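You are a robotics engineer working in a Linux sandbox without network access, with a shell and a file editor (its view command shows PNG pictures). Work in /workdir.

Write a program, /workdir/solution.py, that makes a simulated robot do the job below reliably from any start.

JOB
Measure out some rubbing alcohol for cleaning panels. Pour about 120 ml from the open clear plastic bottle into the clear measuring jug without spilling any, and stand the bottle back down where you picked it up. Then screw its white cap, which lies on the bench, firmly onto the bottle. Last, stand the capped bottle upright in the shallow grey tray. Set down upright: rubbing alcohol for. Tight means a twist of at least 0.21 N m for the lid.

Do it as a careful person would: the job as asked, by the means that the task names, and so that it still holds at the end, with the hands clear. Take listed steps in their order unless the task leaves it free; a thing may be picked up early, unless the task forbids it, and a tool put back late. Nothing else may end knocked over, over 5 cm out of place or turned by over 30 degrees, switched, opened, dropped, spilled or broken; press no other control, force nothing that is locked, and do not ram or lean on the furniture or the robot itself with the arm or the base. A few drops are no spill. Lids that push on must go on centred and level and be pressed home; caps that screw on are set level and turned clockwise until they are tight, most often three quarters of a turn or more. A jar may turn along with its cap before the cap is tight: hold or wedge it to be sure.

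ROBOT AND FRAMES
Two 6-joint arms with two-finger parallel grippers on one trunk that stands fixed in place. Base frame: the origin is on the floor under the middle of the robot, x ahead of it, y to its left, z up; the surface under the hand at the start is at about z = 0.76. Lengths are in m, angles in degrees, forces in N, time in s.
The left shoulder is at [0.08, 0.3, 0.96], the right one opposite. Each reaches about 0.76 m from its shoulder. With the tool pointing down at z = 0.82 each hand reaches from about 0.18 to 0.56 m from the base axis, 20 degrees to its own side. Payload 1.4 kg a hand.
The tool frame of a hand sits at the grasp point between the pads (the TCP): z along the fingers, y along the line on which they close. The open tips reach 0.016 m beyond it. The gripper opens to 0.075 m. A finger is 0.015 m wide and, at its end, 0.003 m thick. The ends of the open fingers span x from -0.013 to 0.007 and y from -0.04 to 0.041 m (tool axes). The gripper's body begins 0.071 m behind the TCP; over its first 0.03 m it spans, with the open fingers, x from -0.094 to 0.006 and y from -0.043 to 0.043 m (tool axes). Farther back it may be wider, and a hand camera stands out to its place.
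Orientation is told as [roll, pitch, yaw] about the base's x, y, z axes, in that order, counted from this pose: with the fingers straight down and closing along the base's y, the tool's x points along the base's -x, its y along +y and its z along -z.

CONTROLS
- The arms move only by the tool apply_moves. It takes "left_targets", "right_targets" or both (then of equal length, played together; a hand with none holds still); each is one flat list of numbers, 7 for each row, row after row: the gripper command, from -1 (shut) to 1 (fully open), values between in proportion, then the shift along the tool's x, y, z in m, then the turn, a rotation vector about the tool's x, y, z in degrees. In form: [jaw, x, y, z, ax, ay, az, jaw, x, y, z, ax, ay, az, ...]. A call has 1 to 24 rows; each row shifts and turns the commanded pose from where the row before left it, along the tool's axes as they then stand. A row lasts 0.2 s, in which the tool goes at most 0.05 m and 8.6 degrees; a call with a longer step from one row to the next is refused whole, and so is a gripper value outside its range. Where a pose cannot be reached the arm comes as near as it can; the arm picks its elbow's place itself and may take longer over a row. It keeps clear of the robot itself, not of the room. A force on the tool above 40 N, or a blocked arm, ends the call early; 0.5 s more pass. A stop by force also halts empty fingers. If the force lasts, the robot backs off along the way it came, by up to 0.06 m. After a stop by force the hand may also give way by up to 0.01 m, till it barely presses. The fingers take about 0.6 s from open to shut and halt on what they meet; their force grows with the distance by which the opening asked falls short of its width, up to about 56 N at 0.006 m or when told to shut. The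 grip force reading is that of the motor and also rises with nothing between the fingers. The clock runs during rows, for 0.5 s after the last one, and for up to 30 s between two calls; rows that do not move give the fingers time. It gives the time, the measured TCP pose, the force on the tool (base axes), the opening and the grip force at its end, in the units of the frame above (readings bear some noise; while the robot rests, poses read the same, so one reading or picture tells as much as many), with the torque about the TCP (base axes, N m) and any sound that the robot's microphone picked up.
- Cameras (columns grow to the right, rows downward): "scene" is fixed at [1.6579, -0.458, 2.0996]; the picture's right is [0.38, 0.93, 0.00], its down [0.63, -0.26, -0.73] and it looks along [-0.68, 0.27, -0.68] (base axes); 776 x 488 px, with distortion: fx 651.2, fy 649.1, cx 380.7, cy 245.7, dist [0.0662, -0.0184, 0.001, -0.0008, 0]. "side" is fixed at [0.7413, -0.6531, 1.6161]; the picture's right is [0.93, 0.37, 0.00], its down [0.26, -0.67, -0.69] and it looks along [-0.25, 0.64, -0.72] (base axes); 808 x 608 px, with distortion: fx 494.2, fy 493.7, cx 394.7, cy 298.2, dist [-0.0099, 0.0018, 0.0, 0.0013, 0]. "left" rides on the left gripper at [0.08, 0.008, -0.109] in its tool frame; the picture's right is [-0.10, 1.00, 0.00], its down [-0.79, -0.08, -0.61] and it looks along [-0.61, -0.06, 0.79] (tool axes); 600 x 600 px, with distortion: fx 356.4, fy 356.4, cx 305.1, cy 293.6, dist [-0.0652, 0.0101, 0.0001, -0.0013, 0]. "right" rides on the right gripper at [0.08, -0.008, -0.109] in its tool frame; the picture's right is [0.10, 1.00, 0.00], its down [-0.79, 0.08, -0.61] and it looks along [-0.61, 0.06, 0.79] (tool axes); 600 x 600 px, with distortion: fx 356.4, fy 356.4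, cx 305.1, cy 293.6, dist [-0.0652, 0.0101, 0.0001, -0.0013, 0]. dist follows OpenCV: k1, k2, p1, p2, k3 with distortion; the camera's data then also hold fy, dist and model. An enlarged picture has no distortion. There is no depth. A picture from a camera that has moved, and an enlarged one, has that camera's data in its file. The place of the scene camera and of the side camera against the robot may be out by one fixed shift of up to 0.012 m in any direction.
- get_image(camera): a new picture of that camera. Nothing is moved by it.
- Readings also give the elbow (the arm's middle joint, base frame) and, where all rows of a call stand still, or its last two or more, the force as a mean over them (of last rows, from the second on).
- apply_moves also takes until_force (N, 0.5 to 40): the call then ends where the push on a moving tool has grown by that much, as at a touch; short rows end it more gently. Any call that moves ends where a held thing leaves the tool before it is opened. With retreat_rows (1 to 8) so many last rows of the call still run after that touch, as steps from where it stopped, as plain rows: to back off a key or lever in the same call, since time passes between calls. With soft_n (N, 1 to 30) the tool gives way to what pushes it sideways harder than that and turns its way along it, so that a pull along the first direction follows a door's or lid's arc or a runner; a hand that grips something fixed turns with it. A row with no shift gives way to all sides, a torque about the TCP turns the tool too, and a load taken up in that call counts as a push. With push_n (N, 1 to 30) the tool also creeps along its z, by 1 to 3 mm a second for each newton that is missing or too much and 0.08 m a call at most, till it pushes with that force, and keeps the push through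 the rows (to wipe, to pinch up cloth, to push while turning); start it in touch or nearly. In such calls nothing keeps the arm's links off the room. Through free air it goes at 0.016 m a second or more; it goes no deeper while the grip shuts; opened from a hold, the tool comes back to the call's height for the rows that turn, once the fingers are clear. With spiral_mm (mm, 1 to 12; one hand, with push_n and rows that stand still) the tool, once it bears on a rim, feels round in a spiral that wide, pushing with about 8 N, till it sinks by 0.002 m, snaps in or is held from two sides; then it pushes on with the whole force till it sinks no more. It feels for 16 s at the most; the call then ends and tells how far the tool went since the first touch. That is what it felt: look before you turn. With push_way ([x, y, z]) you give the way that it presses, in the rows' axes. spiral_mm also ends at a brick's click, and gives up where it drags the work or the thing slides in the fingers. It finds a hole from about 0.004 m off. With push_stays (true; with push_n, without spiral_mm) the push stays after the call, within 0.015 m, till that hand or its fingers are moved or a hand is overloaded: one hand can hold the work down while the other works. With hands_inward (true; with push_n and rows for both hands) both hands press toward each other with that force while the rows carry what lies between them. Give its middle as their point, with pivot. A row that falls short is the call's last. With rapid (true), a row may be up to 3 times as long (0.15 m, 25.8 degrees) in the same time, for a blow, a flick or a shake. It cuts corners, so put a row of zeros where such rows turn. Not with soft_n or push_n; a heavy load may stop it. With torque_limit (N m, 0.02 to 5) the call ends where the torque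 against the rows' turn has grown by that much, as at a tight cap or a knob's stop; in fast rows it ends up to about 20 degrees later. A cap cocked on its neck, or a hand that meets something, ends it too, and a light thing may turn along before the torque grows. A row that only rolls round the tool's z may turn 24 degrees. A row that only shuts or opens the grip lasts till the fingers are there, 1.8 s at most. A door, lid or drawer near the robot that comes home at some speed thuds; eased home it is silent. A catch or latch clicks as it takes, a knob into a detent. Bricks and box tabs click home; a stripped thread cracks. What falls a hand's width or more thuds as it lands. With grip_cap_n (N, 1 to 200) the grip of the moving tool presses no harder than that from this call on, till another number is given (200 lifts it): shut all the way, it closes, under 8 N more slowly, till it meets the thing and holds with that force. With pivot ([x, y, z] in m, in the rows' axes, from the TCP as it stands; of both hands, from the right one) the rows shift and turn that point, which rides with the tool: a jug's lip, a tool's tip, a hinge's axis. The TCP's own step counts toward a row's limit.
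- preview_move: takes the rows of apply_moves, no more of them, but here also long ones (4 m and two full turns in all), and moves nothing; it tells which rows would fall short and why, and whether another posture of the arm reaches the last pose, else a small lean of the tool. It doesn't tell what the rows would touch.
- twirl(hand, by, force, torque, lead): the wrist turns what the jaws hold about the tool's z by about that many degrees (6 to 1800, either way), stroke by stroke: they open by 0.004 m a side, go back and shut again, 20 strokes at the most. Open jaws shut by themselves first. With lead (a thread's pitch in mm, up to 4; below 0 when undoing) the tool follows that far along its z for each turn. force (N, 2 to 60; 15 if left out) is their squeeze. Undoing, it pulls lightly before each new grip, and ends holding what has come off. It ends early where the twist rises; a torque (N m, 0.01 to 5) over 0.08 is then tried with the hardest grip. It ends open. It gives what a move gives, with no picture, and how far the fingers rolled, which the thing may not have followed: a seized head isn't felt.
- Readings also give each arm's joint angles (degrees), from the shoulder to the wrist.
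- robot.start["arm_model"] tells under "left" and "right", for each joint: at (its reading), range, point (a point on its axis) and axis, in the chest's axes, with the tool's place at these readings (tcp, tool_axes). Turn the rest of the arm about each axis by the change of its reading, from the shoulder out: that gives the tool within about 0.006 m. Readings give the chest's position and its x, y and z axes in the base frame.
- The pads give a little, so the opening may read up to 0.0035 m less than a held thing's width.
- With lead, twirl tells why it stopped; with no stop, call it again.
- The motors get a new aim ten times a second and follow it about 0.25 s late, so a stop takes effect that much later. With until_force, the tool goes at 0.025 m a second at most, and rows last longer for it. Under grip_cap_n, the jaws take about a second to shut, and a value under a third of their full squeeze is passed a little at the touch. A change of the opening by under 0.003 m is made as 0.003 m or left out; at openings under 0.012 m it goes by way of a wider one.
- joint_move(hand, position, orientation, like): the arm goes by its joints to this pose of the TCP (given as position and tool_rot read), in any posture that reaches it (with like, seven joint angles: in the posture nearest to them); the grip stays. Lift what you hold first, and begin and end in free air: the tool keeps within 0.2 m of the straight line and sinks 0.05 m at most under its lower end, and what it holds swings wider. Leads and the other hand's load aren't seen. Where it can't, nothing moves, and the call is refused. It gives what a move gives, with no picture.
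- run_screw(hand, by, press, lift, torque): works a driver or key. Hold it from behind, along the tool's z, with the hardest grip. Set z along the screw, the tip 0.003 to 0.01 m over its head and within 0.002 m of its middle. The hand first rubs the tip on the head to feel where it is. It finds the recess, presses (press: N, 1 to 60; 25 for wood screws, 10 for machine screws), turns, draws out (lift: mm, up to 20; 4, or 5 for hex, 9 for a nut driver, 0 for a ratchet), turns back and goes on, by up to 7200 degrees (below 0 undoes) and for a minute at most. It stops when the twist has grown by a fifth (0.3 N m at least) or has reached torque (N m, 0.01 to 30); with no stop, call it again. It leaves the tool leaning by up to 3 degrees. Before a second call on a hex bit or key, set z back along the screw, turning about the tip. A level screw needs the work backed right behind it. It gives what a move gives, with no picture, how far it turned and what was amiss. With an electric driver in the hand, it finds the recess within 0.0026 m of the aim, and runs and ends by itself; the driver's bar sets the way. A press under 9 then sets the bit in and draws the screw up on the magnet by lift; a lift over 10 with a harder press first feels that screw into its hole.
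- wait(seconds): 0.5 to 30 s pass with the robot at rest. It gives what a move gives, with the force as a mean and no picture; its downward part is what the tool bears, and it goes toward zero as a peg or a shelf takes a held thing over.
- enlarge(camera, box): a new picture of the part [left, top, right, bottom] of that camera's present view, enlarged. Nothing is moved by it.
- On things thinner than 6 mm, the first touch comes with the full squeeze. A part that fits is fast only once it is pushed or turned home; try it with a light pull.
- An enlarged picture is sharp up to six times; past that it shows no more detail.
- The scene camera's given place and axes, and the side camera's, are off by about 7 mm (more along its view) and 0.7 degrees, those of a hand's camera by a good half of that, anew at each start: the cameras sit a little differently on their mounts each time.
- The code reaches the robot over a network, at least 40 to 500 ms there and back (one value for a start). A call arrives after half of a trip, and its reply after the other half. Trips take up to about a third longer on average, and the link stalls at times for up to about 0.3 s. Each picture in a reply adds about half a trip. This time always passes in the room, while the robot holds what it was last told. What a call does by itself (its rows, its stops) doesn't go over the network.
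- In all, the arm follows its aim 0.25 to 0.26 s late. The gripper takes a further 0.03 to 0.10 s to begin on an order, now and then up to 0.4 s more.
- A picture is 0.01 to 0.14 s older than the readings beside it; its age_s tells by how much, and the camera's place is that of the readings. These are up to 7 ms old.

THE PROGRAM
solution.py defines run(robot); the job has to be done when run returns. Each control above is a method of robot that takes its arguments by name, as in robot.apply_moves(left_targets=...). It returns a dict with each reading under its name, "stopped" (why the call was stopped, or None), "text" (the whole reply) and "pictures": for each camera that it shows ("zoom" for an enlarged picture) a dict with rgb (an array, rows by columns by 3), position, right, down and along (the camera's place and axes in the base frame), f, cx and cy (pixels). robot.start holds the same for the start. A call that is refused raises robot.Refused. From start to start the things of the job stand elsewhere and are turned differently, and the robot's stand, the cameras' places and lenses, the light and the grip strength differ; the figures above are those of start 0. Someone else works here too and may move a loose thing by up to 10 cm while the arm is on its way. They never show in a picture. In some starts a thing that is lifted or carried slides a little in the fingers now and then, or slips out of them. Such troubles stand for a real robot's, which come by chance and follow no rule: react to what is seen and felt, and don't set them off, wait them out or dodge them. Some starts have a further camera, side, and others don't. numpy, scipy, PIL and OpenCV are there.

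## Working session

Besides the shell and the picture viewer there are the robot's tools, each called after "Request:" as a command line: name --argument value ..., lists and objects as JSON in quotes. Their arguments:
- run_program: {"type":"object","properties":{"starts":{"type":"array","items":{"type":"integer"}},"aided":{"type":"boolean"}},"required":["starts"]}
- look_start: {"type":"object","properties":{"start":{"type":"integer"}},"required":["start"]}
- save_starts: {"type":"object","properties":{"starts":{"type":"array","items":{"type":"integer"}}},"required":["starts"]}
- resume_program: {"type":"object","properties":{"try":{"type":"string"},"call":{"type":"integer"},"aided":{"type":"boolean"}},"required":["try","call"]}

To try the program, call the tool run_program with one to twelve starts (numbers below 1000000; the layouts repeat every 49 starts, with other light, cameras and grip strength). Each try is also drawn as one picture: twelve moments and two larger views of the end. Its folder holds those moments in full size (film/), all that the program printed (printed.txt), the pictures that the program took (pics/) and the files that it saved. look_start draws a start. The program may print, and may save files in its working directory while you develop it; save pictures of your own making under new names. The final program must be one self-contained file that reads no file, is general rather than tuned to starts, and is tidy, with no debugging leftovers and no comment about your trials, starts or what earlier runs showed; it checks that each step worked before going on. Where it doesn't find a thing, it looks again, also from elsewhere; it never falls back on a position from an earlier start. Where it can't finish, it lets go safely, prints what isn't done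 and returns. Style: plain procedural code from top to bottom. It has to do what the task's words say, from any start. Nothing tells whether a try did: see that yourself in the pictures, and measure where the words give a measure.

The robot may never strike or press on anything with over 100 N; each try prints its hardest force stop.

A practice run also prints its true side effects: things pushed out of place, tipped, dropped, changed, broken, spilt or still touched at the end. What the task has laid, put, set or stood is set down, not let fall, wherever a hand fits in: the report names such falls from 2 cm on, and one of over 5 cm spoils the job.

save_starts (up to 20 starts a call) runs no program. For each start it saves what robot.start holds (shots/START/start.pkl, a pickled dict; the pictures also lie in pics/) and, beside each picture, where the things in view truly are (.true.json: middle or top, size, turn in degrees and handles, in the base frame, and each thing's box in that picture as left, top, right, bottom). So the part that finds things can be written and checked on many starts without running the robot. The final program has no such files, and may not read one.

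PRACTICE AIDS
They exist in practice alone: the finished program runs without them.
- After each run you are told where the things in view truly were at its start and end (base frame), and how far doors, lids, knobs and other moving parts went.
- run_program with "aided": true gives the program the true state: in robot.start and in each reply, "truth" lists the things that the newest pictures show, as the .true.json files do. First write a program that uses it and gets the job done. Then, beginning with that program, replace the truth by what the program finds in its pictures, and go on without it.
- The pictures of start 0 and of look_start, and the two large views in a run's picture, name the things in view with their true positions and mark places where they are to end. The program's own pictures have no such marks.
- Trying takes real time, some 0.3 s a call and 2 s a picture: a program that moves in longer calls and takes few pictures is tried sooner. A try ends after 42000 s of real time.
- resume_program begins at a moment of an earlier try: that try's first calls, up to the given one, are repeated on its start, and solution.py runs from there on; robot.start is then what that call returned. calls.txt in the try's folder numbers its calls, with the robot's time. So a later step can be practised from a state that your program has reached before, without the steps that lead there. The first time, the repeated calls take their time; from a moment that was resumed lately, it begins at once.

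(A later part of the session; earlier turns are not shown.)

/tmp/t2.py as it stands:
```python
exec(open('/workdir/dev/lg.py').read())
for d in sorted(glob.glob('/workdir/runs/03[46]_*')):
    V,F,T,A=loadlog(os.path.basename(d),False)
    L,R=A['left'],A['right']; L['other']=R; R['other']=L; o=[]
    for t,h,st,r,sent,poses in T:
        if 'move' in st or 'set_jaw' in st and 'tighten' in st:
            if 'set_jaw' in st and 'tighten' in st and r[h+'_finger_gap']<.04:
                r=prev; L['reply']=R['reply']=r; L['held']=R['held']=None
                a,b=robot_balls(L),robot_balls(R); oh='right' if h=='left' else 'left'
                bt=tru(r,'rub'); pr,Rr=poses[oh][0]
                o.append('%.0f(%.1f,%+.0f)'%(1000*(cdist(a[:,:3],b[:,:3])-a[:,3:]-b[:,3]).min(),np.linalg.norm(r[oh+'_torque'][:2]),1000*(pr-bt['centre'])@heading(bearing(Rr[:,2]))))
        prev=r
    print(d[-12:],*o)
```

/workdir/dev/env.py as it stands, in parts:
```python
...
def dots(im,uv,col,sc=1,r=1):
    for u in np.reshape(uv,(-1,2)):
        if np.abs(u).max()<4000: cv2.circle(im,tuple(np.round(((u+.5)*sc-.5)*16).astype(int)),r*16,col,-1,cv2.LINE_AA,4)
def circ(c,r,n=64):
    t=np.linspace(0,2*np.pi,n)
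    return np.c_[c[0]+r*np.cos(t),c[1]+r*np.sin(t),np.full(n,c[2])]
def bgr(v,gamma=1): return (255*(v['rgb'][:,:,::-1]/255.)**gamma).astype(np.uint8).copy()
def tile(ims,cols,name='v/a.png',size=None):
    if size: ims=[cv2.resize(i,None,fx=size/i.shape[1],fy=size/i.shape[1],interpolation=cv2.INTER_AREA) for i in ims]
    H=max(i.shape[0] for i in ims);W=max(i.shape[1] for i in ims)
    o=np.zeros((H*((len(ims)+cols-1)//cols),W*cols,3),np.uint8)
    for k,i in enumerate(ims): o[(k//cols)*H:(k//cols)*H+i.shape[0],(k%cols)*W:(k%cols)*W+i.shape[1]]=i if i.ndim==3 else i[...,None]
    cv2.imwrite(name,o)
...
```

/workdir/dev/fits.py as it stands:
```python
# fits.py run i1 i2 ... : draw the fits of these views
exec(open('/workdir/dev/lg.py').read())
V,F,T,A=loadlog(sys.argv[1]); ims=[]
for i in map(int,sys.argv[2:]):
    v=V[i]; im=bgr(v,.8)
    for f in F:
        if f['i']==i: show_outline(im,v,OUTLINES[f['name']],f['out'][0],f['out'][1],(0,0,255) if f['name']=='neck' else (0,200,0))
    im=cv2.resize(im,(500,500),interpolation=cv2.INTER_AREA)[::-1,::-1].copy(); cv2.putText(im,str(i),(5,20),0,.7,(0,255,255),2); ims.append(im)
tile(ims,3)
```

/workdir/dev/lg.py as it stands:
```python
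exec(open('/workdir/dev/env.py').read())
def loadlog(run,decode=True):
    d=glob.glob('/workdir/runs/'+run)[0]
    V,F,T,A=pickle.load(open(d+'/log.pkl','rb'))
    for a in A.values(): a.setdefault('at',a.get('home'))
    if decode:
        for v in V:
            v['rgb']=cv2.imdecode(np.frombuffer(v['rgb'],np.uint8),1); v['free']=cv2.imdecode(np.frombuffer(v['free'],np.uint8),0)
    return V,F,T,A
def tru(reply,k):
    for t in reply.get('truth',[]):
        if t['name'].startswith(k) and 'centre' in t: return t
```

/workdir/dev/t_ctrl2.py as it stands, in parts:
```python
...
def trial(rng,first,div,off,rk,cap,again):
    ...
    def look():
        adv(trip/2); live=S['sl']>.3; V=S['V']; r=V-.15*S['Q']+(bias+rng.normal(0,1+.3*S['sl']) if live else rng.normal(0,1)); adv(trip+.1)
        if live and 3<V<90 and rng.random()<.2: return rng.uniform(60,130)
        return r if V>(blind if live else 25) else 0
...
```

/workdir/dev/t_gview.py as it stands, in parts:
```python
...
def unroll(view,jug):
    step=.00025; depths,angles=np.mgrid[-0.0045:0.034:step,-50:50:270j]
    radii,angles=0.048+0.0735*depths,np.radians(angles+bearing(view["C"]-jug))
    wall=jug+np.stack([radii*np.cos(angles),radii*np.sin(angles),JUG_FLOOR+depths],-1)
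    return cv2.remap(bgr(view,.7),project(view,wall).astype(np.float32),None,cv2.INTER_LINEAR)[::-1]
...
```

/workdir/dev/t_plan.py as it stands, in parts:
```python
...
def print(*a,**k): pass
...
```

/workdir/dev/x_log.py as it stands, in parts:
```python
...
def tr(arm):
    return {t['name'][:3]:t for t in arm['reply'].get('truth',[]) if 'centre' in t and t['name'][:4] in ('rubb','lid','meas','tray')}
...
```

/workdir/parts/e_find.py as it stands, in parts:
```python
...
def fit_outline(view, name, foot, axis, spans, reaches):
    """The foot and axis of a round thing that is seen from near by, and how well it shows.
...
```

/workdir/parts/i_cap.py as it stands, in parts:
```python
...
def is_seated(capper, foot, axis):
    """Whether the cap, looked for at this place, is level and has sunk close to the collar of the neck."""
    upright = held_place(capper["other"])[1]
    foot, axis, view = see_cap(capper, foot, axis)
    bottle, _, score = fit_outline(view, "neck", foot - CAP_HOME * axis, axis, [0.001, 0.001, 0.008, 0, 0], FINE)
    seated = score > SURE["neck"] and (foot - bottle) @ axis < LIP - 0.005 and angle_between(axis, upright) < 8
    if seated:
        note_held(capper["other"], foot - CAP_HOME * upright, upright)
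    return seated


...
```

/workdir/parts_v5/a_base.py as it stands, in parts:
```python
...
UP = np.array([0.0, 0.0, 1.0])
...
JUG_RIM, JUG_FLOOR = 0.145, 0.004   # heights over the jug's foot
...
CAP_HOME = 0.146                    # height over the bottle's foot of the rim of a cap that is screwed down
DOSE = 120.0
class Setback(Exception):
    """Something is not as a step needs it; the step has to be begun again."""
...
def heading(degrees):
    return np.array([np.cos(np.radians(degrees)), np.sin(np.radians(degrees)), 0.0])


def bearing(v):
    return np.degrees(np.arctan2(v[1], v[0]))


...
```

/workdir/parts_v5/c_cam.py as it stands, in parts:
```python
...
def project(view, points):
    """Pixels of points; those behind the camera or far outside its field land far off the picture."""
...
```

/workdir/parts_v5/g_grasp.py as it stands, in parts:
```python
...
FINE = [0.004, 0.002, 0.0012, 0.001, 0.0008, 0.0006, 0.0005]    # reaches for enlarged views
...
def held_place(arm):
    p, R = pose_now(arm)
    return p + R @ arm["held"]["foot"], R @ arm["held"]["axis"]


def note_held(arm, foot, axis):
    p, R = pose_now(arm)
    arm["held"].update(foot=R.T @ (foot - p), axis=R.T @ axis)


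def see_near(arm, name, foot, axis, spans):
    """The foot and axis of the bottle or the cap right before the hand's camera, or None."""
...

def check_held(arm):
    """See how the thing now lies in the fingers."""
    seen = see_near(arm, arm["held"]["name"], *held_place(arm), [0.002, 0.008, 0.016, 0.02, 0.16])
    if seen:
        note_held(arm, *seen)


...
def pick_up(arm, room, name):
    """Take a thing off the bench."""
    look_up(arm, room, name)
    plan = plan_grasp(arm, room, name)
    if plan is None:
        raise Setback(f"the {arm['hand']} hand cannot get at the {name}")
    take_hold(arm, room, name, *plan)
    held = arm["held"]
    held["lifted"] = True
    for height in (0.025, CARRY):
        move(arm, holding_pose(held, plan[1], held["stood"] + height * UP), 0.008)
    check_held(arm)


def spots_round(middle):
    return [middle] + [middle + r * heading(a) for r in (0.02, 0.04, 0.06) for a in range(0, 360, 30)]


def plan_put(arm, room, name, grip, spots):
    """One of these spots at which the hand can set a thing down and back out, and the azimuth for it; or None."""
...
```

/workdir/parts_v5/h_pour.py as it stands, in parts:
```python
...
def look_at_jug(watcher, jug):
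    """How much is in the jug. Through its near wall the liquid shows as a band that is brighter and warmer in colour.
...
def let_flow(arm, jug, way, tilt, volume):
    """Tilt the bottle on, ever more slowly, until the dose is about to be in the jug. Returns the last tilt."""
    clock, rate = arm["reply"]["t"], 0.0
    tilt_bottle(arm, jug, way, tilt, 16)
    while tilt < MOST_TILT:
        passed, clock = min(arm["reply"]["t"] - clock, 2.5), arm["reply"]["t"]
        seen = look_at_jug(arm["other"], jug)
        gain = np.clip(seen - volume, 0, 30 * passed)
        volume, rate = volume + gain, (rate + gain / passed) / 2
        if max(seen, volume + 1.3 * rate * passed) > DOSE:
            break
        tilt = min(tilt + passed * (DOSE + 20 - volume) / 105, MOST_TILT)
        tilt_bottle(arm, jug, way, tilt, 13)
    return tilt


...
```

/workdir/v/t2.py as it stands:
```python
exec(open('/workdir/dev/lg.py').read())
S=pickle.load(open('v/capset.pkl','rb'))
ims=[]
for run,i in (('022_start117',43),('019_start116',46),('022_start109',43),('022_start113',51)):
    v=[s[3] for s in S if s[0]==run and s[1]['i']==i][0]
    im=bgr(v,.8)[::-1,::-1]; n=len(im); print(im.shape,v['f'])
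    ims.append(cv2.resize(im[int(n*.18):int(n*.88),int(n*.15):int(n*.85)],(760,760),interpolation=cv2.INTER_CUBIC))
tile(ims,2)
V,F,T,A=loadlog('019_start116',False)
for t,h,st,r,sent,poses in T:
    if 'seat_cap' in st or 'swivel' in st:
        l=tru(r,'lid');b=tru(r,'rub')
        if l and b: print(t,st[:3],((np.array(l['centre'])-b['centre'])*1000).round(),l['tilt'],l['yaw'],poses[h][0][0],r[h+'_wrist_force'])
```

```bash
cd /workdir && cat > dev/t_slide.py <<'EOF'
exec(open('/workdir/dev/lg.py').read())
cv2.setNumThreads(1)
span=float(sys.argv[1]); res={k:[] for k in (0,.01,.02,.03,.04)}
for d in sorted(glob.glob('/workdir/runs/03[46]_*')):
    V,F,T,A=loadlog(os.path.basename(d))
    for f in [f for f in F if f['name']=='near bottle' and 'check_held' in V[f['i']]['tag']][:3]:
        v=V[f['i']]
        for k in res:
            r=fit_outline(v,'near bottle',f['out'][0]+k*f['out'][1],f['out'][1],[0.002,0.008,span,0.02,0.16],f['reaches'])
            res[k].append('%.0f/%.0f'%(np.linalg.norm(r[0]-f['out'][0])*1000,r[2]*100))
        v.pop('shades')
print(span)
for k in res: print(k,*res[k])
EOF
export OMP_NUM_THREADS=1 OPENBLAS_NUM_THREADS=1; (timeout 560 python3 dev/t_slide.py .016 > /tmp/a & timeout 560 python3 dev/t_slide.py .028 > /tmp/b; wait); cat /tmp/a /tmp/b
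```

```text
0.016
0 0/46 0/39 1/45 0/34 0/36 0/54 0/37 0/40 0/52 0/45 0/32 0/51 0/35 0/34 0/53 0/42 0/40 1/42 0/41 0/46 0/48 0/39 0/44 2/48
0.01 0/46 0/40 0/45 0/36 0/35 0/52 0/37 0/41 1/51 0/46 0/32 0/51 0/35 1/33 0/53 0/40 0/41 0/43 0/41 0/46 0/48 1/42 0/45 1/47
0.02 0/45 0/39 0/45 0/36 0/37 0/54 0/37 0/41 0/52 0/46 0/32 0/51 0/36 1/33 0/53 0/40 0/41 1/43 1/41 0/46 0/48 0/39 0/44 1/47
0.03 0/47 0/39 2/30 0/35 0/37 0/54 0/37 0/40 0/52 0/45 1/31 0/52 0/35 30/27 0/53 0/41 30/22 1/42 1/41 0/45 0/47 0/40 1/41 0/47
0.04 32/26 30/24 31/22 30/26 29/26 30/33 30/24 30/20 30/19 0/45 30/21 29/26 31/19 30/25 30/29 32/26 31/21 31/21 31/19 30/24 30/24 30/26 29/24 29/29
0.028
0 0/46 0/40 0/45 0/35 0/36 0/54 0/37 0/41 0/52 0/45 0/32 0/51 0/34 1/32 0/53 0/41 0/40 1/42 1/42 0/46 0/48 0/38 0/45 1/47
0.01 0/45 0/39 0/46 0/35 0/37 0/54 0/37 0/40 1/52 0/45 0/33 0/49 0/34 0/34 0/53 0/42 0/41 0/43 0/41 0/46 0/47 0/39 0/45 1/47
0.02 0/45 0/39 1/45 0/34 0/36 1/51 0/37 0/40 0/52 0/45 0/33 0/52 0/34 0/33 0/52 0/41 0/40 0/43 0/41 0/45 0/48 0/39 0/44 1/47
0.03 0/45 0/39 0/45 0/35 0/35 2/49 0/37 0/40 0/52 0/45 0/31 0/51 0/35 0/33 0/53 0/40 0/41 0/42 0/42 0/46 0/48 0/39 0/44 1/46
0.04 0/46 0/39 0/45 0/35 0/39 0/54 0/37 0/40 0/52 0/45 0/34 0/51 0/35 0/30 0/53 0/42 1/39 0/43 0/42 0/46 0/47 0/40 1/41 1/48
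```

```bash
cd /workdir && python3 - <<'EOF'
def sub(f,a,b):
    s=open(f).read(); assert s.count(a)==1,(f,a,s.count(a)); open(f,'w').write(s.replace(a,b))
sub('parts/g_grasp.py','''    seen = see_near(arm, arm["held"]["name"], *held_place(arm), [0.002, 0.008, 0.016, 0.02, 0.16])
    if seen:
        note_held(arm, *seen)
''','''    held = arm["held"]
    seen = see_near(arm, held["name"], *held_place(arm), [0.002, 0.008, 0.45 * held["width"], 0.02, 0.16])
    if seen:
        note_held(arm, *seen)


def check_grip(arm):
    """Make sure that the thing has not slid far down in the fingers."""
    check_held(arm)
    if -arm["held"]["foot"] @ arm["held"]["axis"] > 0.098:
        raise Setback(f"the {arm['held']['name']} has slid down in the fingers")
''')
sub('parts/g_grasp.py','''held["stood"] + height * UP), 0.008)
    check_held(arm)''','''held["stood"] + height * UP), 0.008)
    check_grip(arm)''')
sub('parts/h_pour.py','''    check_held(arm)
    try:''','''    check_grip(arm)
    try:''')
sub('parts/h_pour.py',"rate * passed) > DOSE:","rate * passed) > DOSE - 2:")
EOF
dev/build.sh dev/x_log.py; python3 dev/t_plan.py 0 | cut -c1-200
```

```text
0 [Lb] Sl (0.47,0.12) d35 a110 1s [Rb] [Lc] [Rb] l:screw_/6 [Rb] T40/-30/c19 e96 10s
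```

Request:
run_program --starts '[329,306,296,298]' --aided true

```text
start 329: the program ran to its end; ended at 476 s after 299 calls; force stops 0; side effects: none; picture: runs/037_start329/film.png
truly, at the start (base frame, m): rubbing alcohol bottle middle [0.522, -0.2, 0.839], turned -8.0 degrees; measuring jug middle [0.585, 0.019, 0.832], turned -93.0 degrees; tray for finished work top [0.467, -0.442, 0.764], turned 91.0 degrees; tray for finished work middle [0.467, -0.442, 0.777], turned 91.0 degrees; lid middle [0.48, -0.03, 0.768], turned -90.0 degrees; press plug middle [0.715, -0.25, 0.814], turned -180.0 degrees
truly, at the end (base frame, m): rubbing alcohol bottle middle [0.422, -0.462, 0.843], turned 16.0 degrees; measuring jug middle [0.585, 0.019, 0.832], turned -93.0 degrees; tray for finished work top [0.467, -0.442, 0.764], turned 91.0 degrees; lid middle [0.422, -0.462, 0.918], turned -135.0 degrees; tray for finished work middle [0.467, -0.442, 0.777], turned 91.0 degrees
truly, parts that move: breaker reset button slides from 0 (shut) to 4 (open) mm: -0 at the start, -0 to -0 on the way, -0 at the end
About 117 ml are in the jug.
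The job is done.

start 306: the program ran to its end; ended at 482 s after 304 calls; force stops 0; side effects: none; picture: runs/037_start306/film.png
truly, at the start (base frame, m): rubbing alcohol bottle middle [0.532, -0.148, 0.839], turned -179.0 degrees; measuring jug middle [0.458, 0.123, 0.832], turned -105.0 degrees; tray for finished work top [0.481, -0.453, 0.764], turned -3.0 degrees; tray for finished work middle [0.481, -0.453, 0.777], turned -3.0 degrees; lid middle [0.48, -0.03, 0.768], turned -90.0 degrees; press plug middle [0.715, -0.25, 0.814], turned -180.0 degrees
truly, at the end (base frame, m): rubbing alcohol bottle middle [0.52, -0.455, 0.843], turned 127.0 degrees; measuring jug middle [0.458, 0.123, 0.832], turned -105.0 degrees; tray for finished work top [0.481, -0.453, 0.764], turned -3.0 degrees; lid middle [0.52, -0.455, 0.917], turned -127.0 degrees; tray for finished work middle [0.481, -0.453, 0.777], turned -3.0 degrees
About 119 ml are in the jug.
The job is done.

start 296: the program ran to its end; ended at 539 s after 327 calls; force stops 0; side effects: none; picture: runs/037_start296/film.png
truly, at the start (base frame, m): rubbing alcohol bottle middle [0.53, -0.086, 0.839], turned -143.0 degrees; measuring jug middle [0.466, 0.202, 0.832], turned -2.0 degrees; tray for finished work top [0.453, -0.324, 0.764], turned 12.0 degrees; tray for finished work middle [0.453, -0.324, 0.777], turned 12.0 degrees; press plug middle [0.665, -0.2, 0.814], turned -180.0 degrees; lid middle [0.43, 0.02, 0.768], turned -90.0 degrees; sponge middle [0.65, -0.66, 0.776]
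truly, at the end (base frame, m): rubbing alcohol bottle middle [0.489, -0.33, 0.843], turned -134.0 degrees; measuring jug middle [0.466, 0.202, 0.832], turned -2.0 degrees; tray for finished work top [0.453, -0.324, 0.764], turned 12.0 degrees; lid middle [0.489, -0.33, 0.917], turned 26.0 degrees; tray for finished work middle [0.453, -0.324, 0.777], turned 12.0 degrees
About 122 ml are in the jug.
While screwing the cap on: the cap does not sit level on the neck.
The job is done.

start 298: the program ran to its end; ended at 506 s after 307 calls; force stops 0; side effects: none; picture: runs/037_start298/film.png
truly, at the start (base frame, m): rubbing alcohol bottle middle [0.574, -0.137, 0.839], turned 137.0 degrees; measuring jug middle [0.513, 0.181, 0.832], turned 39.0 degrees; tray for finished work top [0.459, -0.577, 0.764], turned -85.0 degrees; tray for finished work middle [0.459, -0.577, 0.777], turned -85.0 degrees; lid middle [0.48, 0.02, 0.768], turned -90.0 degrees; press plug middle [0.715, -0.2, 0.814], turned -180.0 degrees; press cord middle [0.788, 0.084, 0.855]
truly, at the end (base frame, m): rubbing alcohol bottle middle [0.495, -0.601, 0.843], turned 45.0 degrees; measuring jug middle [0.513, 0.181, 0.832], turned 39.0 degrees; tray for finished work top [0.459, -0.577, 0.764], turned -85.0 degrees; lid middle [0.495, -0.601, 0.917], turned -107.0 degrees; tray for finished work middle [0.459, -0.577, 0.777], turned -85.0 degrees
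About 128 ml are in the jug.
The job is done.
```

```bash
cd /workdir; grep -n -B8 -A2 'While' runs/037_start296/log.txt | cut -c1-200; for s in 329 306 296 298; do grep -E '^  jug|^tilt_b' runs/037_start$s/log.txt | awk '{if($1=="jug") printf "[%s] ",$3; else printf "%s@%s ",$6,$4}'; echo; grep -E '^swivel.* -45 ' runs/037_start$s/log.txt | sed 's/  */ /g' | awk '{printf "%s%s ",$8,($10=="True"?"!":"")}'; echo; done; sed -i 's/03\[46\]_/037_/' /tmp/t2.py; python3 /tmp/t2.py
```

```text
101-is_seated l t 289.5 (1316) True R[ 0.423 -0.137  0.839]/1/-175 L[ 0.424 -0.137  0.917]/1/-104 gap 0.0306 27.3
102-seat_cap l t 289.5 (1316)  R[ 0.423 -0.137  0.839]/1/-175 L[ 0.424 -0.137  0.917]/1/-104 gap 0.0306 27.3
103-swivel l t 294.3 (1331) -45 az -96 stop False tq 0.12 -0.04 R[ 0.423 -0.137  0.839]/0/-175 L[ 0.424 -0.137  0.916]/0/-148 gap 0.0306 26.8
104-set_jaw l t 296.9 (1342) 0.046 p [ 0.4293 -0.1359  0.9254] R[ 0.423 -0.137  0.839]/0/-175 L[ 0.424 -0.137  0.916]/0/-148 gap 0.0455 0.0
105-swivel l t 299.2 (1348) 44 az -52 stop False tq -0.09 -0.07 R[ 0.423 -0.137  0.839]/0/-175 L[ 0.424 -0.137  0.916]/0/-148 gap 0.0455 0.0
106-  fit 56 near cap see_cap<is_seated<tighten<screw_cap 299.2 d [ 1.9 -4.1 -0.1] lean 1.6 sc 0.54
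107-  fit 56 neck see_cap<is_seated<tighten<screw_cap 299.2 d [-0.   0.8 -0.6] lean 0.0 sc 0.17
108-is_seated l t 299.2 (1352) False R[ 0.423 -0.137  0.839]/0/-175 L[ 0.424 -0.137  0.916]/0/-148 gap 0.0455 0.0
109:While screwing the cap on: the cap does not sit level on the neck.
110-set_jaw l t 301.8 (1358) 0.075 p [ 0.4283 -0.1351  0.9143] R[ 0.423 -0.137  0.839]/0/-175 L[ 0.424 -0.138  0.916]/0/-148 gap 0.0745 0.1
111-back_out l t 304.2 (1368)  R[ 0.423 -0.137  0.839]/0/-175 L[ 0.424 -0.138  0.916]/0/-148 gap 0.0745 0.1
60.0@86.8 [16] 84.0@92.0 [15] 86.7@93.2 [20] 88.1@94.2 [16] 89.2@95.2 [16] 90.4@96.1 [16] 91.4@97.1 [0] 92.5@98.0 [59] 93.3@99.0 [0] 94.2@99.9 [74] 94.8@100.9 [0] 95.4@101.8 [0] 96.0@102.8 [92] 96.4@103.7 [104] 96.8@104.7 [119] 55.0@107.4 [117] 0.0@113.6 
-107 -107 -107 -107 -106 -105 -62! -62! 
60.0@90.4 [0] 84.0@95.6 [0] 87.2@96.8 [0] 88.8@97.8 [0] 90.1@98.8 [0] 91.5@99.8 [51] 92.5@100.8 [83] 93.3@101.8 [87] 55.0@103.8 [96] 92.3@110.2 [96] 93.3@111.4 [96] 93.8@112.4 [98] 94.2@113.4 [107] 94.5@114.4 [109] 94.8@115.4 [115] 55.0@117.4 [119] 0.0@124.0 
-86 -86 -85 -85 -86 -84 -45! -41! 
60.0@86.9 [0] 84.0@93.2 [0] 87.3@94.4 [0] 88.9@95.5 [0] 90.4@96.5 [102] 91.4@97.6 [96] 92.3@98.6 [90] 55.0@100.7 [107] 91.3@106.8 [107] 92.0@107.9 [105] 92.4@108.9 [113] 92.6@110.0 [121] 55.0@112.0 [122] 0.0@118.4 
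-96 -96 -96 -96 -96 -94 -55! -52! 
60.0@89.7 [0] 84.0@94.4 [0] 87.3@95.8 [0] 89.2@97.0 [0] 90.8@98.2 [124] 55.0@100.3 [57] 89.8@106.7 [57] 91.8@108.1 [0] 92.9@109.3 [0] 93.8@110.5 [81] 94.5@111.6 [92] 95.0@112.8 [85] 95.6@114.0 [94] 96.1@115.1 [104] 96.5@116.3 [105] 96.9@117.5 [111] 97.2@118.6 [117] 55.0@121.1 [128] 0.0@127.7 
-85 -85 -85 -85 -85 -84 -47! -41! 
037_start296 15(0.0,-6) 14(0.1,-6) 16(0.0,-7) 17(0.1,-7) 16(0.1,-7) 17(0.0,-8) 17(0.0,-7)
037_start298 13(0.0,-4) 11(0.1,-5) 13(0.2,-5) 12(0.1,-7) 12(0.1,-6) 13(0.1,-6) 11(0.1,-6)
037_start306 10(0.0,-2) 9(0.0,-2) 10(0.0,-3) 10(0.0,-4) 10(0.1,-3) 9(0.0,-4) 8(0.0,-3)
037_start329 7(0.0,-2) 7(0.1,-2) 7(0.0,-2) 6(0.1,-2) 5(0.1,-2) 6(0.0,-3) 7(0.0,-2)
```

```bash
cd /workdir && cat dev/t_gview.py; python3 dev/fits.py 037_start296 55 56; cp v/a.png v/b.png; cat > dev/t_last.py <<'EOF'
# last gauge view of each run, upright, with model lines at 100,125,150 ml
exec(open('/workdir/dev/lg.py').read())
ims=[]
for run in sys.argv[1:]:
    V,F,T,A=loadlog(run); v=[v for v in V if 'gauge' in v][-1]; im=bgr(v,.8)
    for h in (.0134,.0166,.0198):
        P=circ(v['gauge']+(JUG_FLOOR+h)*UP,.048+.0735*h,72); k=((P-v['gauge'])@heading(bearing(v['C']-v['gauge'])))>0
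        dots(im,project(v,P[k][::4]),(0,255,0))
    im=im[::-1,::-1][130:520].copy(); cv2.putText(im,run[-3:]+' %.0f'%0,(5,20),0,.7,(0,255,255),2); ims.append(im)
tile(ims,2)
EOF
python3 dev/t_last.py 037_start329 037_start306 037_start296 037_start298
```

```text
exec(open('/workdir/dev/lg.py').read())
def unroll(view,jug):
    step=.00025; depths,angles=np.mgrid[-0.0045:0.034:step,-50:50:270j]
    radii,angles=0.048+0.0735*depths,np.radians(angles+bearing(view["C"]-jug))
    wall=jug+np.stack([radii*np.cos(angles),radii*np.sin(angles),JUG_FLOOR+depths],-1)
    return cv2.remap(bgr(view,.7),project(view,wall).astype(np.float32),None,cv2.INTER_LINEAR)[::-1]
if __name__=='__main__':
  ims=[]
  for r in sys.argv[1:]:
    V,F,T,A=loadlog(r)
    for v in V:
        if 'gauge' in v:
            jug_view=lambda w,j:v
            im=unroll(v,v['gauge']).copy(); cv2.putText(im,'%s %d: %.0f'%(r[-3:],v['i'],look_at_jug(None,v['gauge'])),(3,14),0,.5,(0,255,255),1); ims.append(im)
  tile(ims,6)
```

View /workdir/v/a.png

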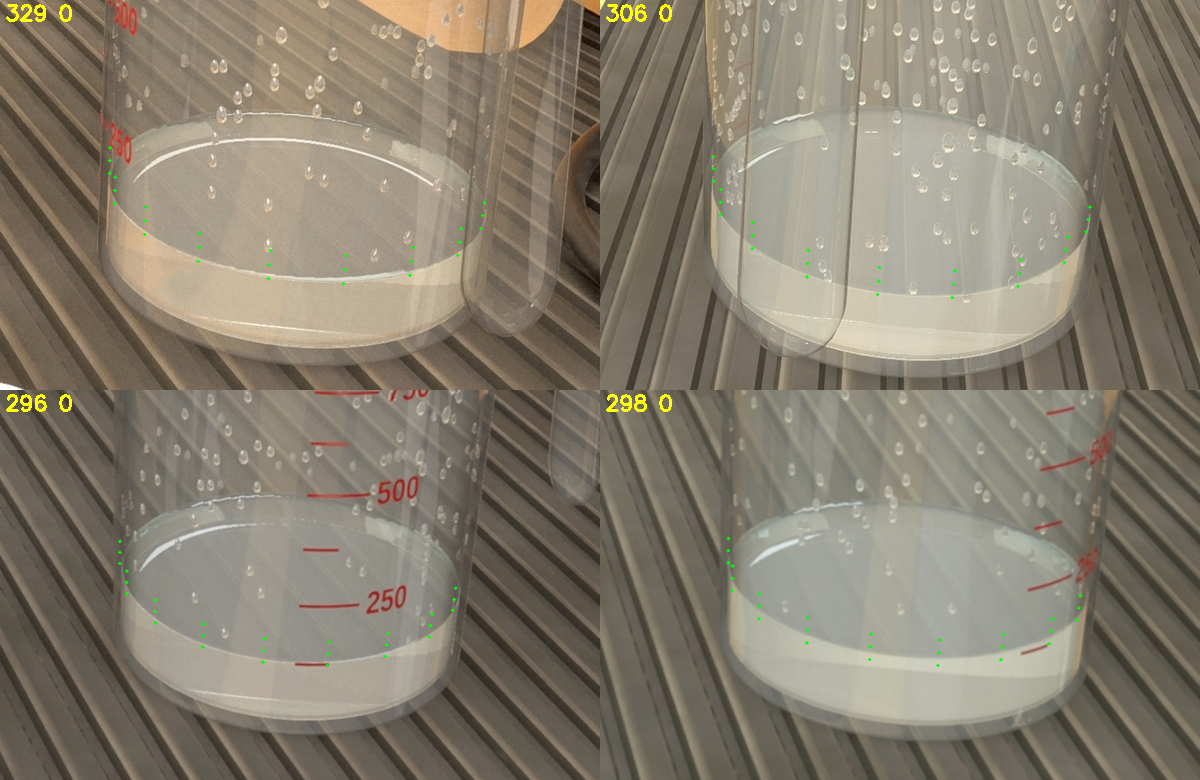

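View /workdir/v/b.png

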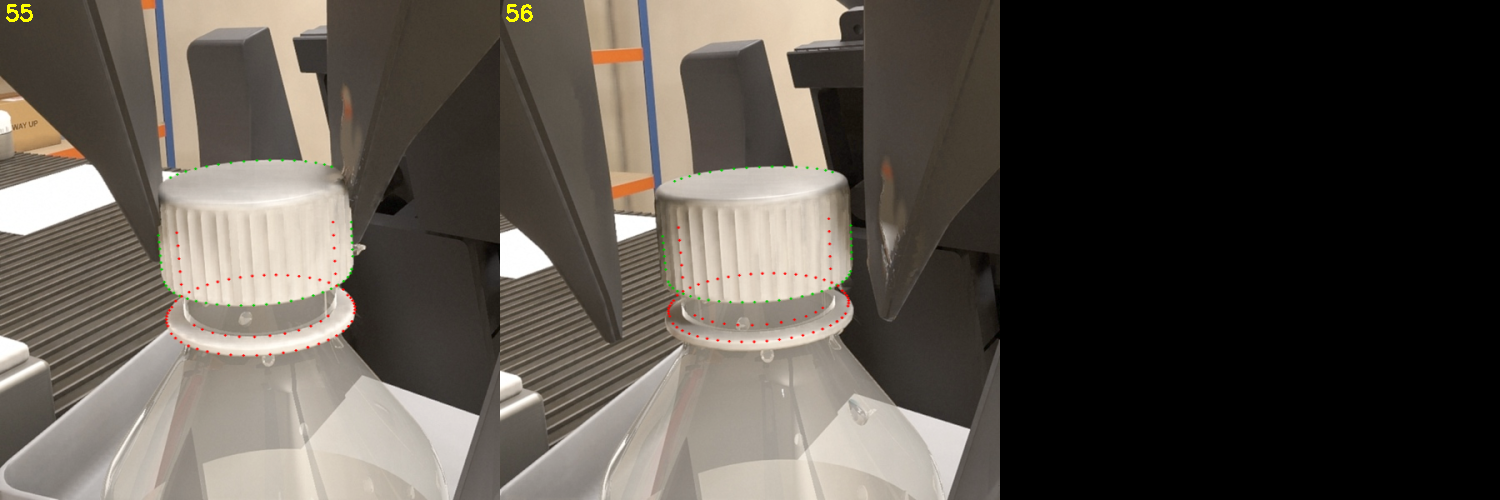

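```bash
cd /workdir && cat > /tmp/t.py <<'EOF'
__name__='x'
exec(open('/workdir/dev/t_gview.py').read())
ims=[]
for r in ('037_start296','037_start298'):
    V,F,T,A=loadlog(r); G=[v for v in V if 'gauge' in v]
    for v in G[-2:]:
        jug_view=lambda w,j:v
        im=cv2.resize(unroll(v,v['gauge']),None,fx=2.5,fy=2.5,interpolation=cv2.INTER_CUBIC); cv2.putText(im,'%s %d: %.0f'%(r[-3:],v['i'],look_at_jug(None,v['gauge'])),(3,24),0,.8,(0,255,255),2); ims.append(im)
tile(ims,2)
EOF
python3 /tmp/t.py
```

```text
(no output)
```

View /workdir/v/a.png

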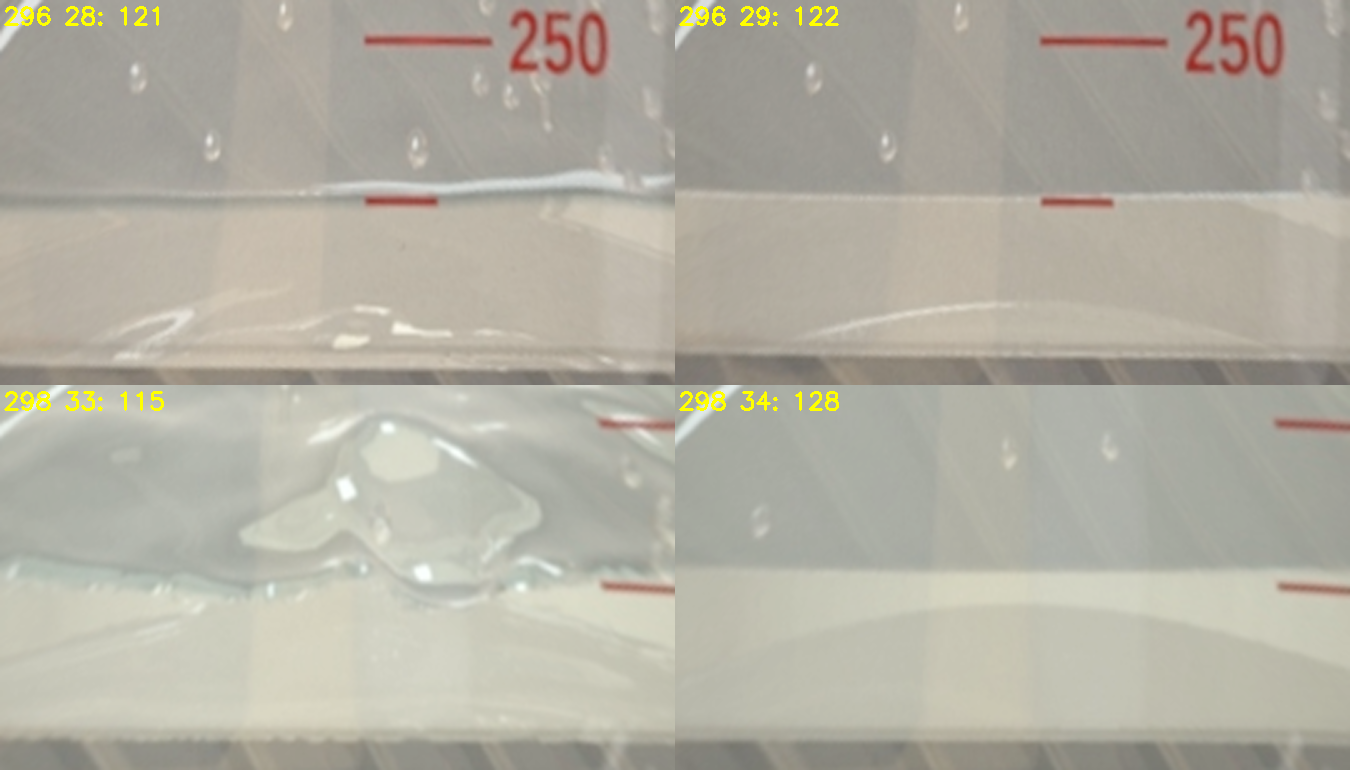

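```bash
cd /workdir && cat dev/t_seat.py; cat > dev/t_seat2.py <<'EOF'
exec(open('/workdir/dev/lg.py').read())
cv2.setNumThreads(1)
lat=[float(x) for x in sys.argv[1:]]
rows=[]
for d in sorted(glob.glob('/workdir/runs/03[3467]_*')+glob.glob('/workdir/runs/025_*')):
    V,F,T,A=loadlog(os.path.basename(d))
    for f in F:
        v=V[f['i']]
        if f['name']!='near cap' or not('is_seated' in v['tag'] or 'tighten' in v['tag']): continue
        foot,axis=f['out'][:2]; tr=v['truth']; h=1000*(tr['lid']['centre'][2]-tr['rub']['centre'][2]); o=[]
        for l in lat:
            b,_,s=fit_outline(v,'neck',foot-CAP_HOME*axis,axis,[l,l,.008,0,0],FINE); o+=[s,1000*(foot-b)@axis]
        rows.append((h,*o)); v.pop('shades')
        if min(o[::2])<.33 or h>79: print(d[-12:],f['i'],'true %.0f'%h,np.round(o,2),flush=True)
r=np.array(rows); ok=r[r[:,0]<79]; print(lat,len(ok),'min',ok.min(0),'mean',ok.mean(0),'max',ok.max(0))
EOF
export OMP_NUM_THREADS=1 OPENBLAS_NUM_THREADS=1; (timeout 560 python3 dev/t_seat2.py .001 .002 > /tmp/a & timeout 560 python3 dev/t_seat2.py .003 > /tmp/b; wait); cat /tmp/a /tmp/b
```

```text
exec(open('/workdir/dev/lg.py').read())
for r in sys.argv[1:]:
    V,F,T,A=loadlog(r); yes=[]; no=[]
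    for f in F:
        v=V[f['i']]
        if f['name']=='near cap' and 'see_cap' in v['tag'] and 'lid' in v['truth'] and 'rub' in v['truth']:
            foot,axis,_=f['out']; h=v['truth']['lid']['centre'][2]-v['truth']['rub']['centre'][2]
            if h>.092: continue
            b,_,sc=fit_outline(v,'neck',foot-CAP_HOME*axis,axis,[.001,.001,.008,0,0],FINE); v.pop('shades')
            (yes if h<.082 else no).append(((foot-b)@axis*1000,sc))
    yes,no=np.array(yes).reshape(-1,2),np.array(no).reshape(-1,2)
    print(r,'seated',len(yes),yes.min(0).round(2) if len(yes) else '',yes.max(0).round(2) if len(yes) else '','| not',' '.join('%.0f/%.2f'%tuple(x) for x in no),flush=True)
025_start158 42 true 88 [  0.57 158.64   0.57 158.56]
025_start158 43 true 88 [  0.57 158.35   0.57 158.26]
025_start158 46 true 88 [  0.52 158.51   0.52 158.25]
025_start158 47 true 88 [  0.47 162.92   0.47 162.88]
025_start193 44 true 88 [  0.47 158.07   0.47 158.1 ]
025_start193 45 true 88 [ -0.11 147.18   0.44 157.85]
025_start193 49 true 87 [  0.49 158.16   0.5  158.25]
025_start193 50 true 87 [  0.49 158.13   0.49 158.09]
025_start193 53 true 87 [  0.47 157.85   0.47 157.89]
025_start193 54 true 87 [  0.47 157.94   0.47 157.95]
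025_start193 57 true 88 [  0.44 158.05   0.44 158.  ]
025_start193 58 true 88 [  0.4  157.84   0.41 157.86]
033_start193 9 true 87 [  0.26 156.36   0.27 156.82]
036_start253 58 true 86 [  0.41 156.79   0.41 156.79]
037_start296 56 true 77 [  0.16 146.72   0.41 145.58]
[0.001, 0.002] 148 min [ 74.       0.1628 143.9359   0.3558 143.9518] mean [ 75.9459   0.516  145.901    0.5179 145.8804] max [ 78.       0.6198 148.5228   0.6187 148.5428]
025_start158 42 true 88 [  0.56 158.55]
025_start158 43 true 88 [  0.57 158.37]
025_start158 46 true 88 [  0.52 158.24]
025_start158 47 true 88 [  0.47 162.71]
025_start193 44 true 88 [  0.47 158.09]
025_start193 45 true 88 [  0.42 157.71]
025_start193 49 true 87 [  0.49 158.16]
025_start193 50 true 87 [  0.49 158.08]
025_start193 53 true 87 [  0.47 157.87]
025_start193 54 true 87 [  0.47 157.93]
025_start193 57 true 88 [  0.45 158.11]
025_start193 58 true 88 [  0.41 157.87]
033_start193 9 true 87 [  0.27 156.98]
036_start253 58 true 86 [  0.4  157.05]
[0.003] 148 min [ 74.       0.3926 143.938 ] mean [ 75.9459   0.5181 145.8802] max [ 78.       0.6162 148.5005]
```

```bash
cd /workdir && sed -i 's/\[0.001, 0.001, 0.008, 0, 0\], FINE/[0.003, 0.003, 0.008, 0, 0], FINE/' parts/i_cap.py && grep -n '0.003, 0.003, 0.008' parts/i_cap.py | cut -c1-80; cat dev/t_ctrl2.py; for d in runs/03[46]_*; do echo -n "$d "; grep -E '^  jug|^tilt_b' $d/log.txt | awk '{if($1=="jug") printf "[%s] ",$3; else printf "%s ",$6}'; echo; done
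```

```text
77:    bottle, _, score = fit_outline(view, "neck", foot - CAP_HOME * axis, axis
import numpy as np
def trial(rng,first,div,off,rk,cap,again):
    tau=rng.uniform(1.4,3.0); slope=rng.uniform(8,12); th0=rng.uniform(77,87); trip=rng.uniform(.04,.5)*1.15; bias=rng.normal(0,3); stick=rng.uniform(0,.8); blind=rng.uniform(35,60)
    piv=rng.random()<.2; tp=rng.uniform(2,14); dp=rng.uniform(-3,3)
    S=dict(t=0,V=0,th=60.,Q=0,live=0,pk=0,sl=0)
    def adv(T,to=None):
        n=max(1,int(T/.05)); a=S['th']
        for i in range(n):
            if to is not None: S['th']=a+(to-a)*(i+1)/n
            th=S['th']+(dp if piv and S['t']>tp else 0)
            e=slope*(th-th0)-S['V']; S['Q']=(e/tau+1.) if e>0 else 0; S['V']+=S['Q']*T/n; S['t']+=T/n; S['pk']=max(S['pk'],S['Q']); S['live']+=T/n*(e>-15)
            S['sl']=max(S['Q'],S['sl']*np.exp(-T/n/1.5))
    def tilt(to,rate):
        adv(trip/2+.25); adv(max(.2,abs(to-S['th'])/rate),to+rng.normal(0,stick/2)); adv(.25+trip/2); return S['t']
    def look():
        adv(trip/2); live=S['sl']>.3; V=S['V']; r=V-.15*S['Q']+(bias+rng.normal(0,1+.3*S['sl']) if live else rng.normal(0,1)); adv(trip+.1)
        if live and 3<V<90 and rng.random()<.2: return rng.uniform(60,130)
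        return r if V>(blind if live else 25) else 0
    th=first; vol=0; pulses=0
    for k in range(6):
        pulses+=1; before=S['t']; now=tilt(th,16); rate=0
        while th<110:
            dt=min(now-before,2.5)
            g=np.clip(look()-vol,0,cap*dt); vol+=g; rate=(rate+g/dt)/2
            if vol+rk*rate*dt>120: break
            th=min(110,th+dt*(120+off-vol)/div); before=now; now=tilt(th,13)
        tilt(55,35); adv(3); S['sl']=0; vol=look(); th-=again
        if vol>113: break
    return S['V'],S['live'],pulses,S['pk']
for P in [(84,70,15,1.3,30,2),(84,90,15,1.3,30,2),(84,110,20,1.3,30,2),(84,110,20,1.3,25,2),(84,90,15,1.7,30,2),(84,110,20,1.7,30,2),(84,110,20,1.3,30,1),(84,130,25,1.3,30,1.5),(84,100,10,1.3,30,1.5)]:
    rng=np.random.default_rng(0); R=np.array([trial(rng,*P) for _ in range(1000)])
    print(P,'V',np.percentile(R[:,0],[0,1,10,50,90,99,100]).round(),'live %.1f pulses %.2f peak %.0f'%(R[:,1].mean(),R[:,2].mean(),np.percentile(R[:,3],90)))
runs/034_start206 60.0 [0] 84.0 [0] 87.3 [0] 89.2 [0] 90.8 [0] 92.5 [75] 93.8 [96] 94.6 [119] 55.0 [128] 0.0 
runs/034_start211 60.0 [0] 84.0 [0] 87.3 [0] 89.5 [59] 91.0 [62] 92.1 [81] 92.9 [104] 55.0 [102] 91.9 [102] 92.8 [105] 93.4 [109] 93.8 [117] 55.0 [117] 0.0 
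runs/034_start214 60.0 [0] 84.0 [0] 87.3 [0] 89.7 [0] 91.7 [81] 93.1 [87] 55.0 [105] 92.1 [104] 93.0 [105] 93.6 [105] 94.1 [109] 94.5 [111] 95.0 [113] 95.4 [119] 55.0 [122] 0.0 
runs/034_start230 60.0 [0] 84.0 [0] 87.3 [0] 89.5 [165] 55.0 [48] 88.5 [48] 90.7 [79] 91.6 [60] 92.4 [0] 93.1 [85] 93.8 [79] 94.5 [115] 55.0 [107] 93.5 [107] 94.3 [111] 94.7 [113] 95.0 [119] 55.0 [117] 0.0 
runs/036_start253 60.0 [0] 84.0 [0] 87.2 [0] 88.8 [0] 90.0 [46] 91.1 [62] 91.9 [77] 92.4 [98] 55.0 [98] 91.4 [96] 92.4 [98] 92.9 [104] 93.2 [107] 93.5 [113] 93.8 [117] 55.0 [121] 0.0 
runs/036_start264 60.0 [0] 84.0 [0] 87.3 [42] 88.9 [0] 90.3 [77] 91.2 [75] 92.1 [92] 92.8 [121] 55.0 [107] 91.8 [107] 92.6 [105] 93.0 [109] 93.5 [115] 93.8 [117] 55.0 [121] 0.0 
runs/036_start266 60.0 [16] 84.0 [20] 86.9 [20] 88.6 [44] 89.7 [48] 90.9 [68] 91.8 [79] 92.6 [88] 93.1 [100] 93.6 [104] 94.1 [94] 94.5 [94] 95.0 [98] 95.4 [124] 55.0 [126] 0.0 
runs/036_start275 60.0 [16] 84.0 [20] 86.9 [40] 88.9 [72] 90.0 [74] 91.2 [74] 92.3 [94] 93.1 [98] 93.8 [105] 94.4 [121] 55.0 [126] 0.0 
```

```bash
cd /workdir && python3 - <<'EOF'
s=open('dev/t_ctrl2.py').read()
s=s[:s.index('for P in')]
s=s.replace('def trial(rng,first,div,off,rk,cap,again):','def trial(rng,first,div,off,rk,cap,again,Y,pb,stop):')
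s=s.replace("        if live and 3<V<90","        if live and rng.random()<pb: return 0\n        if live and 3<V<90")
s=s.replace("rate=0\n","rate=0; ls=th\n")
s=s.replace("g=np.clip(look()-vol,0,cap*dt)","seen=look(); ls=th if seen else ls; g=np.clip(seen-vol,0,cap*dt)")
s=s.replace("if vol+rk*rate*dt>120: break","if max(seen,vol+rk*rate*dt,vol+Y*(th-ls))>stop: break")
s=s.replace("th0=rng.uniform(77,87)","th0=rng.uniform(79,87)")
s+='''
for pb in (.1,.6,1):
  for Y,stop in ((0,118),(14,118),(18,118),(14,116)):
    P=(84,105,20,1.3,30,1,Y,pb,stop)
    rng=np.random.default_rng(0); R=np.array([trial(rng,*P) for _ in range(1000)])
    print(P[6:],'V',np.percentile(R[:,0],[0,1,10,50,90,99,100]).round(),'live %.1f pulses %.2f'%(R[:,1].mean(),R[:,2].mean()))
'''
open('dev/t_ctrl3.py','w').write(s)
EOF
python3 dev/t_ctrl3.py
```

```text
(0, 0.1, 118) V [110. 113. 114. 118. 126. 141. 169.] live 17.2 pulses 2.00
(14, 0.1, 118) V [109. 112. 114. 118. 124. 132. 159.] live 17.6 pulses 2.14
(18, 0.1, 118) V [109. 112. 114. 118. 123. 130. 169.] live 18.3 pulses 2.31
(14, 0.1, 116) V [110. 112. 114. 117. 123. 132. 152.] live 17.8 pulses 2.36
(0, 0.6, 118) V [111. 113. 116. 134. 183. 251. 290.] live 15.9 pulses 1.34
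(14, 0.6, 118) V [105. 112. 114. 120. 139. 169. 186.] live 16.1 pulses 1.95
(18, 0.6, 118) V [105. 111. 114. 118. 131. 155. 196.] live 17.9 pulses 2.57
(14, 0.6, 116) V [105. 112. 114. 118. 137. 167. 196.] live 16.4 pulses 2.17
(0, 1, 118) V [159. 179. 203. 252. 303. 341. 371.] live 20.3 pulses 1.00
(14, 1, 118) V [111. 112. 114. 117. 128. 145. 176.] live 16.5 pulses 2.69
(18, 1, 118) V [103. 105. 111. 114. 120. 135. 147.] live 20.9 pulses 4.12
(14, 1, 116) V [107. 111. 113. 116. 126. 146. 160.] live 17.8 pulses 3.08
```

```bash
cd /workdir && python3 - <<'EOF'
s=open('dev/t_ctrl3.py').read()
s=s.replace("rate=0; ls=th","rate=0; ls=th; guess=vol")
s=s.replace("ls=th if seen else ls;","guess=seen or guess+Y*(th-ls); ls=th;")
s=s.replace("max(seen,vol+rk*rate*dt,vol+Y*(th-ls))","max(guess,vol+rk*rate*dt)")
s=s.replace("((0,118),(14,118),(18,118),(14,116))","((14,118),(16,118),(16,120))")
open('dev/t_ctrl3.py','w').write(s)
EOF
python3 dev/t_ctrl3.py
```

```text
(14, 0.1, 118) V [108. 112. 114. 118. 124. 131. 141.] live 17.7 pulses 2.23
(16, 0.1, 118) V [ 59. 112. 114. 118. 124. 132. 142.] live 18.2 pulses 2.35
(16, 0.1, 120) V [111. 113. 114. 119. 125. 130. 158.] live 17.9 pulses 2.15
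(14, 0.6, 118) V [111. 112. 114. 120. 134. 150. 186.] live 15.8 pulses 1.98
(16, 0.6, 118) V [111. 112. 114. 119. 130. 146. 152.] live 16.7 pulses 2.30
(16, 0.6, 120) V [111. 113. 115. 120. 131. 145. 158.] live 16.3 pulses 2.10
(14, 1, 118) V [110. 112. 114. 117. 128. 146. 155.] live 16.7 pulses 2.72
(16, 1, 118) V [108. 110. 113. 116. 123. 137. 150.] live 19.1 pulses 3.46
(16, 1, 120) V [109. 112. 113. 116. 125. 141. 152.] live 18.2 pulses 3.11
```

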